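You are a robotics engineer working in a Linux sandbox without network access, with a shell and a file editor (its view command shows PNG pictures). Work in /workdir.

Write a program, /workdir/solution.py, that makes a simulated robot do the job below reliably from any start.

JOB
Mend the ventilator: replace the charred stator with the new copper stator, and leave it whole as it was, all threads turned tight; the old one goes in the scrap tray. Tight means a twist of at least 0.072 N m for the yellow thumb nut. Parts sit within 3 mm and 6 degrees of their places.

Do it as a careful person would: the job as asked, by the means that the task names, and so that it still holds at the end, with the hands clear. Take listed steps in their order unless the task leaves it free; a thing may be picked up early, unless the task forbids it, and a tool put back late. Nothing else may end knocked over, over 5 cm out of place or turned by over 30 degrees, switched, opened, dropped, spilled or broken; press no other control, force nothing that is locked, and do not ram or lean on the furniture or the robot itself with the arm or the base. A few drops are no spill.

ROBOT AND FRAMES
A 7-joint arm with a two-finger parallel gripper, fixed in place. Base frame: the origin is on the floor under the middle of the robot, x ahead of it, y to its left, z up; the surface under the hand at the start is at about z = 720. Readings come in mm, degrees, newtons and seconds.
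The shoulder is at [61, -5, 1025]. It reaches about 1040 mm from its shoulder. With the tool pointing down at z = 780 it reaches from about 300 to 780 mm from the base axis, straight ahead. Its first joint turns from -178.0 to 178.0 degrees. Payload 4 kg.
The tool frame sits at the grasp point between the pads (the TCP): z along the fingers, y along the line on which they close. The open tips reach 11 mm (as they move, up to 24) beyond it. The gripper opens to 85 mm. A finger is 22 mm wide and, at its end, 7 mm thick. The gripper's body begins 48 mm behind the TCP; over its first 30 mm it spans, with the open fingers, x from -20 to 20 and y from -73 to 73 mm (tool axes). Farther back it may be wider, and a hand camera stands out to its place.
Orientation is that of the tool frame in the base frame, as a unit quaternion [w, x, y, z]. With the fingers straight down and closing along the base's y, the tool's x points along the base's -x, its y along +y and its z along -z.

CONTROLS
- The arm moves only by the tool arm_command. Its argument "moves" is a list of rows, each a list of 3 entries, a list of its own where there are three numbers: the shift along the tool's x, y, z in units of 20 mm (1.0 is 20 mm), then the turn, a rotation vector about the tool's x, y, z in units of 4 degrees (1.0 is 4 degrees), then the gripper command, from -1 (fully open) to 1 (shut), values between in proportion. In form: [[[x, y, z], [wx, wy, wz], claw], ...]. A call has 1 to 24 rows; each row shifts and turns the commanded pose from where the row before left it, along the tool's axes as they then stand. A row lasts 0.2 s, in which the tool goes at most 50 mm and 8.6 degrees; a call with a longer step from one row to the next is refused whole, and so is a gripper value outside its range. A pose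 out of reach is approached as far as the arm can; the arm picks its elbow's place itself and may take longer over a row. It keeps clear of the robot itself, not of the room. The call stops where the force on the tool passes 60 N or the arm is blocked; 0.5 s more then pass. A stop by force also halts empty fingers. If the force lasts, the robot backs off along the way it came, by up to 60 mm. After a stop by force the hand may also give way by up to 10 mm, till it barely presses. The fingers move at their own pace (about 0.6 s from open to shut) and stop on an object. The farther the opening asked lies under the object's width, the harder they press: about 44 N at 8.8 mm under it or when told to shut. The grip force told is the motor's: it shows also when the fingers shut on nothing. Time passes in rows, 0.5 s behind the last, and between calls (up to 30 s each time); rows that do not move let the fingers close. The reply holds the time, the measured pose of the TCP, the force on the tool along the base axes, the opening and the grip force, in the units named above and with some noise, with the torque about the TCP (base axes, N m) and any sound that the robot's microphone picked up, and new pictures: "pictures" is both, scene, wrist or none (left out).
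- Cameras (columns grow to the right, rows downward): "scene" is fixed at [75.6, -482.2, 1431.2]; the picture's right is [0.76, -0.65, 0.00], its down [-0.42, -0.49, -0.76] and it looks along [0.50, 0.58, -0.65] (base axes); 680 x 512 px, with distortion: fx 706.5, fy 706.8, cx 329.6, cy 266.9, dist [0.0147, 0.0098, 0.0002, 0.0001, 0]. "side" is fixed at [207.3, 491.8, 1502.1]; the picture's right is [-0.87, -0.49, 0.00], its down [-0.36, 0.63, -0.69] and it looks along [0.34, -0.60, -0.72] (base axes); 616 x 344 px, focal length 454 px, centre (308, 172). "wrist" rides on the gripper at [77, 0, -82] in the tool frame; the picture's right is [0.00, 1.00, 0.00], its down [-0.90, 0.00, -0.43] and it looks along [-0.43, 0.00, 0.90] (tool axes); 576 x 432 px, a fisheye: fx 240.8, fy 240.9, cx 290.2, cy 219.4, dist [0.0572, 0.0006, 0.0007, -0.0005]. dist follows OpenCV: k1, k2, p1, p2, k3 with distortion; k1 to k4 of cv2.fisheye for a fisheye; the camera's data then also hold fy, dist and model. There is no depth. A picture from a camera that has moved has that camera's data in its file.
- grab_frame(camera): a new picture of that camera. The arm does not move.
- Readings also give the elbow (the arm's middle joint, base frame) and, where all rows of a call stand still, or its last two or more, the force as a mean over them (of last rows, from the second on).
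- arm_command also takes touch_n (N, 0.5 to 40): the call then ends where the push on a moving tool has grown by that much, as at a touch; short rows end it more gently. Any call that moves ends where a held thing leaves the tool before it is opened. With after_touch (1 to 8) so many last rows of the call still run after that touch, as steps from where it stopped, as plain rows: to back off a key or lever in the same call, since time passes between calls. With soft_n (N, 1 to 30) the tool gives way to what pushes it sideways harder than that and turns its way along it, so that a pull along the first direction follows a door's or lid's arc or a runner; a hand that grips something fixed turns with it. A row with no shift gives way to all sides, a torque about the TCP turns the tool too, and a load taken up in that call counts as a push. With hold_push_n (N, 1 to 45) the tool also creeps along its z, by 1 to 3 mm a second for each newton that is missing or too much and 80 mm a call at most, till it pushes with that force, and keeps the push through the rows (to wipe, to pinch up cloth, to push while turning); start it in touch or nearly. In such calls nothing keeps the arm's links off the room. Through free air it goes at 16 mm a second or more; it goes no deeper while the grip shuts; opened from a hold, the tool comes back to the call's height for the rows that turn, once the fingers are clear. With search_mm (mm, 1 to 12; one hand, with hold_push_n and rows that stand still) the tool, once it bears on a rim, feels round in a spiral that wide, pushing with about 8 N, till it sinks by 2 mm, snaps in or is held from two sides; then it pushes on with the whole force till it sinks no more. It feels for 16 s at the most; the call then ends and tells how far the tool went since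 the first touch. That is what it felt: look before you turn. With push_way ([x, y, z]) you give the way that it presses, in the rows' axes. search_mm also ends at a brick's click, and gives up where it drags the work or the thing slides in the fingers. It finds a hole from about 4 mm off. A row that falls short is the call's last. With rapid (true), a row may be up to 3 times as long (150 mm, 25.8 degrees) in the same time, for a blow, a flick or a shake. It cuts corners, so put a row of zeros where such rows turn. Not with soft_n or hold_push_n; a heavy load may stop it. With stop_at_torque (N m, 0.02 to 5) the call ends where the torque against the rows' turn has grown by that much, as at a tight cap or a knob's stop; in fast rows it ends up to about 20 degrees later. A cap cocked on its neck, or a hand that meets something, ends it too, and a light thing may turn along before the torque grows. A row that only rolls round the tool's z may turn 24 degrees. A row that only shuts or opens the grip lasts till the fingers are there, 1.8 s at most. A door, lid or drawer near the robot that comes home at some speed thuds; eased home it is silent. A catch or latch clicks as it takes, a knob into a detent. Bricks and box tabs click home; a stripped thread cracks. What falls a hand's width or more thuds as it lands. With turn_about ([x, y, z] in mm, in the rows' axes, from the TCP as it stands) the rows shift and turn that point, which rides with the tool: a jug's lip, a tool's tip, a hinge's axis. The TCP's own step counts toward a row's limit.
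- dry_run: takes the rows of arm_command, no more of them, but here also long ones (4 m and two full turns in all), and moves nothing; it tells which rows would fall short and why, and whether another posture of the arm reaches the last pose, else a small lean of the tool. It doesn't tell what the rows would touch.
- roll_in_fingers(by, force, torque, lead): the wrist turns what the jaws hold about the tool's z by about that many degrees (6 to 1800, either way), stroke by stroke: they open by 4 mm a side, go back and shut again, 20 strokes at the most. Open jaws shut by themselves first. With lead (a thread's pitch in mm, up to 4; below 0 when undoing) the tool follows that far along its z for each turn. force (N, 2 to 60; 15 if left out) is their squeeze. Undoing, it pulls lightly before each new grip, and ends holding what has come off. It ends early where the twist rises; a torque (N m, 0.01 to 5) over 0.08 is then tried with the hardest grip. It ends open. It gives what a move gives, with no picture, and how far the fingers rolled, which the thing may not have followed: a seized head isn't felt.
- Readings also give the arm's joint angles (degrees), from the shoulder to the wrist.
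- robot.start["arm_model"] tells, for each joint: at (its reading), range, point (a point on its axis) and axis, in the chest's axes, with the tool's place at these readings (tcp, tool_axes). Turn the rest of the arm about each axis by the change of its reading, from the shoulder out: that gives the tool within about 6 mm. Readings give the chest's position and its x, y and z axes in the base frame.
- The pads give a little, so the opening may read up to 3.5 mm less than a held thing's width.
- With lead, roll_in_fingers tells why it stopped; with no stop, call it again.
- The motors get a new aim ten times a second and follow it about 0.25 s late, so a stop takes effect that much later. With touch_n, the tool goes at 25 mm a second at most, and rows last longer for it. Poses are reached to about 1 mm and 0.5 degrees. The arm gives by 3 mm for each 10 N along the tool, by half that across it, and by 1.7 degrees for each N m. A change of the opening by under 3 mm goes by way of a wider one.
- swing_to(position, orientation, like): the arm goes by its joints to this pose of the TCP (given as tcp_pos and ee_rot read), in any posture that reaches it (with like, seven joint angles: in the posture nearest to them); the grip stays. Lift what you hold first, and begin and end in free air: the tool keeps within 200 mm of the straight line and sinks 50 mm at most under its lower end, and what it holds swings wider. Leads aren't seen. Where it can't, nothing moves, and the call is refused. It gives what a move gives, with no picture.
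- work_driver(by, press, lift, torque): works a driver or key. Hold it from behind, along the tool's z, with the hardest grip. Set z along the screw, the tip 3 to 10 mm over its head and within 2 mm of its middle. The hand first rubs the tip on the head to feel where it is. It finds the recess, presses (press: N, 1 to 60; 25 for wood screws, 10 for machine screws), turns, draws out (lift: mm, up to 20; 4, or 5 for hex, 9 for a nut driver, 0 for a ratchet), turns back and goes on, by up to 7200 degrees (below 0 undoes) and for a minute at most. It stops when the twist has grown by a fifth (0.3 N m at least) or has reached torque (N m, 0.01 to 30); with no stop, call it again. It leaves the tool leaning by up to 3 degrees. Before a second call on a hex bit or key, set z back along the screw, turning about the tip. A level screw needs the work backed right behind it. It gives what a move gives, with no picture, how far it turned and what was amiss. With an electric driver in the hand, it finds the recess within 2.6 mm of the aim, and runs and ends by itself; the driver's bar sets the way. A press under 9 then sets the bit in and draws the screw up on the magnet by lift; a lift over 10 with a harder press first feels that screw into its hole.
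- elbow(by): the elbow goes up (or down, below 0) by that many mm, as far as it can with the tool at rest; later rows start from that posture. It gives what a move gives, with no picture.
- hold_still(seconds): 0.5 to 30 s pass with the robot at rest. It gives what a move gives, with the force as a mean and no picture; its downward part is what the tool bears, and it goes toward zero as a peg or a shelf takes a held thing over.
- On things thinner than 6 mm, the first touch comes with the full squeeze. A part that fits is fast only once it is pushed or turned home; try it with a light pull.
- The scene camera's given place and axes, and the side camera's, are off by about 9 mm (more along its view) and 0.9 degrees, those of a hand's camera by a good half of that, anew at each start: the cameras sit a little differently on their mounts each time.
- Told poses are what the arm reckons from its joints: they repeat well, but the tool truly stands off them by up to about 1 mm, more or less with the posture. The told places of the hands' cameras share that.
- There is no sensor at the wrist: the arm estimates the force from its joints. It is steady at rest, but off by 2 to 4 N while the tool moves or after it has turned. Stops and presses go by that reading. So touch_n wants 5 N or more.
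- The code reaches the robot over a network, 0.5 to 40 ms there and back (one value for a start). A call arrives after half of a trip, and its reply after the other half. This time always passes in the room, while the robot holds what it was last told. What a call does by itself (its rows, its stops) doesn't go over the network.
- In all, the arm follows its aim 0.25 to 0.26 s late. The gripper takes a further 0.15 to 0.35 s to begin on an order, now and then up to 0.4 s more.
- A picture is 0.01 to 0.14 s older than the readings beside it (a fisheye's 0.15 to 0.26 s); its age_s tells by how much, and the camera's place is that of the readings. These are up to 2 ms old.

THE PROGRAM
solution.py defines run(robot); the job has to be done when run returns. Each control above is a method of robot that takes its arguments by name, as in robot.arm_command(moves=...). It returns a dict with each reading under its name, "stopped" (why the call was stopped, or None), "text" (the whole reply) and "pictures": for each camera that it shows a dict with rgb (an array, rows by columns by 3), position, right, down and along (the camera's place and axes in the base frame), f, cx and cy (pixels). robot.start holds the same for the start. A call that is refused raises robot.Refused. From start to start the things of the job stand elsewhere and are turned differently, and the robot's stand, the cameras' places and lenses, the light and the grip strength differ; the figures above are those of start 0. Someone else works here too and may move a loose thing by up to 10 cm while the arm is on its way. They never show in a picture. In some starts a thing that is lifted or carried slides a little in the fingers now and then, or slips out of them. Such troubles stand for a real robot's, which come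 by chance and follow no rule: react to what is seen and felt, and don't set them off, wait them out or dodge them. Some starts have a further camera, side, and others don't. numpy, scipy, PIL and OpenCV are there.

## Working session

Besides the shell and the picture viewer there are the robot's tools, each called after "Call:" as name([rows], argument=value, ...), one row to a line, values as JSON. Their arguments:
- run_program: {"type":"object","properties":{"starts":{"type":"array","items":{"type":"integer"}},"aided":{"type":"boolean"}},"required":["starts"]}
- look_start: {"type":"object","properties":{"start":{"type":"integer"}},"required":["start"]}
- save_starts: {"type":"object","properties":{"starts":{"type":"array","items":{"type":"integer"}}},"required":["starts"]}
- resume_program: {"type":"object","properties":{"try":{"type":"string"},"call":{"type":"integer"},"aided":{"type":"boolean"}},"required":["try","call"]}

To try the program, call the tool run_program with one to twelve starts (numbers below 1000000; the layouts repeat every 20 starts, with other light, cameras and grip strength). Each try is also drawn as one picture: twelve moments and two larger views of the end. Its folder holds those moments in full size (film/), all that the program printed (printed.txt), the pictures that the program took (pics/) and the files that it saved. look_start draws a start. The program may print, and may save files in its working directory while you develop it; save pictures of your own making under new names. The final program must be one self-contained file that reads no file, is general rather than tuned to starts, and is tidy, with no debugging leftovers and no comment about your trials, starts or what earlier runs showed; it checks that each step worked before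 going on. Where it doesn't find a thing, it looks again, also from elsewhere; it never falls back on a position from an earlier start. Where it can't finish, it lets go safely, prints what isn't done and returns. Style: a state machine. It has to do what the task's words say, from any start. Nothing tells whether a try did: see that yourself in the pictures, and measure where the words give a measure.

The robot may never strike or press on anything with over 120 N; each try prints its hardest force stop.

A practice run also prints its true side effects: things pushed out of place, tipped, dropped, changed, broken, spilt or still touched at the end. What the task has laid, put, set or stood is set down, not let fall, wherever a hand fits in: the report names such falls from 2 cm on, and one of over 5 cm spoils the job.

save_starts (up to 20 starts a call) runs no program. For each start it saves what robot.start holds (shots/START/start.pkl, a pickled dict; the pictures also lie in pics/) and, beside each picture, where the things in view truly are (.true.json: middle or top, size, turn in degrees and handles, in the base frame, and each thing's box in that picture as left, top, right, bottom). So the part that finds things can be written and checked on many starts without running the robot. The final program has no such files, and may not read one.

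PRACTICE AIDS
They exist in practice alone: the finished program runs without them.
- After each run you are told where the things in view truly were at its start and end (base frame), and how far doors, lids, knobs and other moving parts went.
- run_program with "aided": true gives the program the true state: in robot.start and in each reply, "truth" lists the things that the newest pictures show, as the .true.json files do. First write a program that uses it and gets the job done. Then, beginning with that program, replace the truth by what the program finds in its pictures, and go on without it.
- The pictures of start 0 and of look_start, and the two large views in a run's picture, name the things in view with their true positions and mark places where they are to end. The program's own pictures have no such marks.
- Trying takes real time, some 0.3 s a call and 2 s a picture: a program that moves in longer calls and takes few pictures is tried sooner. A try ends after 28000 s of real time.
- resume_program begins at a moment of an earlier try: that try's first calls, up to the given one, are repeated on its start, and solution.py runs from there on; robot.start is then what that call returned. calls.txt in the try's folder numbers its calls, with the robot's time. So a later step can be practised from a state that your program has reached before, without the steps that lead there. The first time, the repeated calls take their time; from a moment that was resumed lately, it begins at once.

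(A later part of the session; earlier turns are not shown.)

```bash
cd /workdir; ls; cat lib0.py; cat nutlib.py; cat vis0.py
```

```text
e1.py
e10.py
e11.py
e12.py
e13.py
e2.py
e3.py
e4.py
e5.py
e6.py
e7.py
e8.py
e9.py
lib0.py
m0.npy
nutlib.py
ov.py
pics
runs
shots
show.py
solution.py
start0
v
vis0.py
import numpy as np, cv2, pickle
from scipy.spatial.transform import Rotation as Rot

def quat_R(q):
    return Rot.from_quat([q[1],q[2],q[3],q[0]]).as_matrix()
DOWN=np.array([[-1.,0,0],[0,1,0],[0,0,-1]])
def Rz(d): return Rot.from_euler('z',d,degrees=True).as_matrix()
def Ry(d): return Rot.from_euler('y',d,degrees=True).as_matrix()
def Rx(d): return Rot.from_euler('x',d,degrees=True).as_matrix()
def ori(yaw=0,pitch=0): return Rz(yaw)@Ry(-pitch)@DOWN
def claw(w): return float(np.clip(1-2*w/85.,-1,1))
def tip(w): return 11+np.sqrt(57.5**2-(w/2-5.5)**2)-44
class Arm:
    def __init__(s,robot):
        s.r=robot; s.last=robot.start
        if 'tcp_pos' not in s.last: s.last=robot.hold_still(seconds=0.5)
        s.g=claw(s.last['grip_width'])
        if s.last['grasp_force']>3: s.g=1.0
        s.sync()
    def sync(s): s.cp,s.cR=s.p,s.R
    @property
    def p(s): return np.array(s.last['tcp_pos'],float)
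    @property
    def R(s): return quat_R(s.last['ee_rot'])
    def note(s,tag,r):
        s.last=r
        R=s.R
        print(f"{tag:6s} t={r['time_s']:.0f} p={r['tcp_pos']} yaw={np.degrees(np.arctan2(-R[1,0],-R[0,0])):.1f} F={r['force']} T={r['wrist_torque']} w={r['grip_width']} gf={r['grasp_force']} j7={r['joint angles'][6]}"+(f" STOP={r['stopped']}" if r['stopped'] else ''))
        known=('time_s','tcp_pos','ee_rot','force:','wrist_torque','grip_width','grasp_force','joint angles','elbow','chest','joints allow','mean force','stopped')
        for l in r['text'].split('\n'):
            if not l.startswith(known): print('      |',l[:400])
        return r
    def rows(s,p,R,step=40,rstep=8):
        p0,R0=s.cp,s.cR
        w=Rot.from_matrix(R0.T@R).as_rotvec()
        n=int(max(1,np.ceil(np.linalg.norm(p-p0)/step),np.ceil(np.degrees(np.linalg.norm(w))/rstep)))
        out=[];Rk=R0
        for k in range(n):
            out.append([(Rk.T@(p-p0)/n/20).tolist(),(np.degrees(w)/n/4).tolist(),s.g])
            Rk=Rk@Rot.from_rotvec(w/n).as_matrix()
        return out
    def go(s,p,R=None,step=40,w=None,tag='go',still=0,rstep=8,**kw):
        if w is not None: s.g=claw(w)
        R=s.cR if R is None else R
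        p=np.array(p,float)
        rows=s.rows(p,R,step,rstep)+[[[0,0,0],[0,0,0],s.g]]*still
        s.cp,s.cR=p,R
        while rows:
            r=s.r.arm_command(moves=rows[:24],**kw); rows=rows[24:]
            s.note(tag,r)
            if r['stopped'] or 'out of reach' in r['text']: s.sync(); break
        return r
    def z(s,z,**kw): return s.go([s.cp[0],s.cp[1],z],**kw)
    def grip(s,w,**kw):
        s.g=claw(w)
        return s.note('grip',s.r.arm_command(moves=[[[0,0,0],[0,0,0],s.g]]*2,**kw))
    def pic(s,name,cam='wrist'):
        r=s.r.grab_frame(camera=cam)
        d=dict(r['pictures'][cam]); d['tcp']=s.last['tcp_pos']; d['q']=s.last['ee_rot']; d['truth']=r.get('truth'); d['w']=s.last['grip_width']
        pickle.dump(d,open(f'{name}.pkl','wb'))
        return r
    def tr(s,*names):
        r=s.r.arm_command(moves=[[[0,0,0],[0,0,0],s.g]],pictures='both')
        for t in r['truth']:
            if any(n in t['name'] for n in names): print('   TRUE',t['name'],t.get('centre'),t['yaw'],t.get('tilt'),t.get('foot_top_z'))
def truth(r,name):
    return [t for t in r['truth'] if t['name']==name]
class Nut:
    def __init__(s,a,N,off=8): s.a=a; s.N=np.array(N,float); s.off=off
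    def pose(s,yaw,z):
        R=ori(yaw); return s.N+[0,0,z]-s.off*R[:,0],R
    def turn(s,d,dz=0,st=10,still=0,**kw):
        a=s.a; n=int(np.ceil(abs(d)/st))
        r=a.r.arm_command(moves=[[[0,0,dz/n/20],[0,0,-d/n/4],a.g]]*n+[[[0,0,0],[0,0,0],a.g]]*still,turn_about=[s.off,0,0],**kw); a.last=r
        if r['stopped']: a.sync(); a.note('turn',r)
        else:
            P=a.cp+s.off*a.cR[:,0]; a.cR=Rz(d)@a.cR; a.cp=P-s.off*a.cR[:,0]-[0,0,dz]
            if 'heard' in r['text']: a.note('turn',r)
        return r
    def grip(s,w):
        a=s.a; a.g=claw(w); a.last=a.r.arm_command(moves=[[[0,0,0],[0,0,0],a.g]]*2)
    def true(s):
        r=s.a.r.arm_command(moves=[[[0,0,0],[0,0,0],s.a.g]],pictures='wrist')
        return [(t['centre'][2],t['yaw']) for t in r['truth'] if 'nut' in t['name'] and np.hypot(*(np.array(t['centre'])-s.N)[:2])<8]
import numpy as np, cv2, pickle
from scipy.spatial.transform import Rotation as Rot
from scipy.optimize import least_squares
class View:
    def __init__(s,d,mount=np.zeros(6)):
        s.d=d; s.rgb=d['rgb']; s.p0=np.array(d['position'],float)
        A=np.array([d['right'],d['down'],d['along']],float).T
        u,_,vt=np.linalg.svd(A); s.R0=u@vt
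        s.f=np.array([d['f'],d.get('fy',d['f'])]); s.c=np.array([d['cx'],d['cy']]); s.k=np.array(d['dist'],float)
        s.set(mount)
    def set(s,m):
        s.p=s.p0+s.R0@m[:3]; s.R=s.R0@Rot.from_rotvec(np.radians(m[3:6])).as_matrix()
    def px(s,P):
        q=(np.asarray(P,float)-s.p)@s.R
        r=np.hypot(q[...,0],q[...,1]); t=np.arctan2(r,q[...,2]); t2=t*t
        td=t*(1+t2*(s.k[0]+t2*(s.k[1]+t2*(s.k[2]+t2*s.k[3]))))
        return q[...,:2]*(td/np.maximum(r,1e-9))[...,None]*s.f+s.c
    def ray(s,uv):
        q=(np.asarray(uv,float)-s.c)/s.f; td=np.maximum(np.hypot(q[...,0],q[...,1]),1e-9); t=td.copy()
        for _ in range(8):
            t2=t*t; t=td/(1+t2*(s.k[0]+t2*(s.k[1]+t2*(s.k[2]+t2*s.k[3]))))
        return np.concatenate([q*(np.sin(t)/td)[...,None],np.cos(t)[...,None]],-1)@s.R.T
    def hit(s,uv,z):
        d=s.ray(uv); return s.p+d*((z-s.p[2])/d[...,2])[...,None]
    def ortho(s,c,half,z,res,img=None):
        n=int(round(2*half/res))+1; g=np.linspace(-half,half,n)
        P=np.stack([*np.meshgrid(c[0]+g,c[1]+g,indexing='ij'),np.full((n,n),z)],-1)
        uv=s.px(P).astype(np.float32)
        return cv2.remap(s.rgb if img is None else img,uv[...,0],uv[...,1],cv2.INTER_CUBIC),uv
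def load(f,m=np.zeros(6)): return View(pickle.load(open(f,'rb')),m)
def table_mask(rgb):
    f=cv2.GaussianBlur(rgb,(0,0),2).astype(np.float32)+1
    r,g,b=f[...,0],f[...,1],f[...,2]
    m=(g>r*1.08)&(b>r*1.08)&(b<g*1.2)&(g<b*1.15)&(g>45)
    return cv2.erode(m.astype(np.uint8),np.ones((5,5),np.uint8))
def calibrate(views,c,z=720.,half=220,verbose=False):
    m=np.zeros(6)
    for res,search,ps in ((1.0,24,24),(0.7,4,20),(0.7,3,20)):
        O=[]
        for v in views:
            v.set(m)
            g=np.log(v.rgb[...,1:].astype(np.float32).mean(2)+10)
            o,uv=v.ortho(c,half,z,res,g); k,_=v.ortho(c,half,z,res,table_mask(v.rgb).astype(np.float32))
            k=(k>0.99)&(np.linalg.norm(uv-v.c,axis=-1)<215)
            kf=k.astype(np.float32)
            hp=(cv2.GaussianBlur(o,(0,0),1.0/res)-cv2.GaussianBlur(o*kf,(0,0),5/res)/(cv2.GaussianBlur(kf,(0,0),5/res)+1e-6))*kf
            O.append((hp,k))
        P=int(ps/res); S=int(search/res)+1; n=O[0][0].shape[0]; M=[]
        for i in range(len(views)):
            for j in range(i+1,len(views)):
                A=[];B=[]
                for y in range(P+S,n-P-S,P):
                    for x in range(P+S,n-P-S,P):
                        sl=np.s_[y-P:y+P+1,x-P:x+P+1]
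                        if O[i][1][sl].mean()<0.8 or O[j][1][sl].mean()<0.8: continue
                        r=cv2.matchTemplate(O[j][0][y-P-S:y+P+S+1,x-P-S:x+P+S+1],O[i][0][sl],cv2.TM_CCOEFF_NORMED)
                        _,mx,_,(a,b)=cv2.minMaxLoc(r)
                        if mx<0.5 or not(0<a<2*S and 0<b<2*S): continue
                        db=0.5*(r[b-1,a]-r[b+1,a])/(r[b-1,a]-2*mx+r[b+1,a]); da=0.5*(r[b,a-1]-r[b,a+1])/(r[b,a-1]-2*mx+r[b,a+1])
                        rr=2*half/(n-1)
                        A.append([c[0]-half+y*rr,c[1]-half+x*rr,z]); B.append([c[0]-half+(y+b+db-S)*rr,c[1]-half+(x+a+da-S)*rr,z])
                if A: M.append((i,j,views[i].px(A),views[j].px(B)))
        def res_(m):
            for v in views: v.set(m)
            return np.concatenate([(views[i].hit(a,z)-views[j].hit(b,z))[:,:2].ravel() for i,j,a,b in M])
        sol=least_squares(res_,m,loss='soft_l1',f_scale=0.4); m=sol.x
        e=res_(m)
        if verbose: print(len(e)//2,np.round(m,2),np.round(np.median(np.abs(e)),2))
    if verbose>1:
        for i,j,a,b in M: print(i,j,len(a),np.round(np.median((views[i].hit(a,z)-views[j].hit(b,z))[:,:2],0),2))
    return m
```

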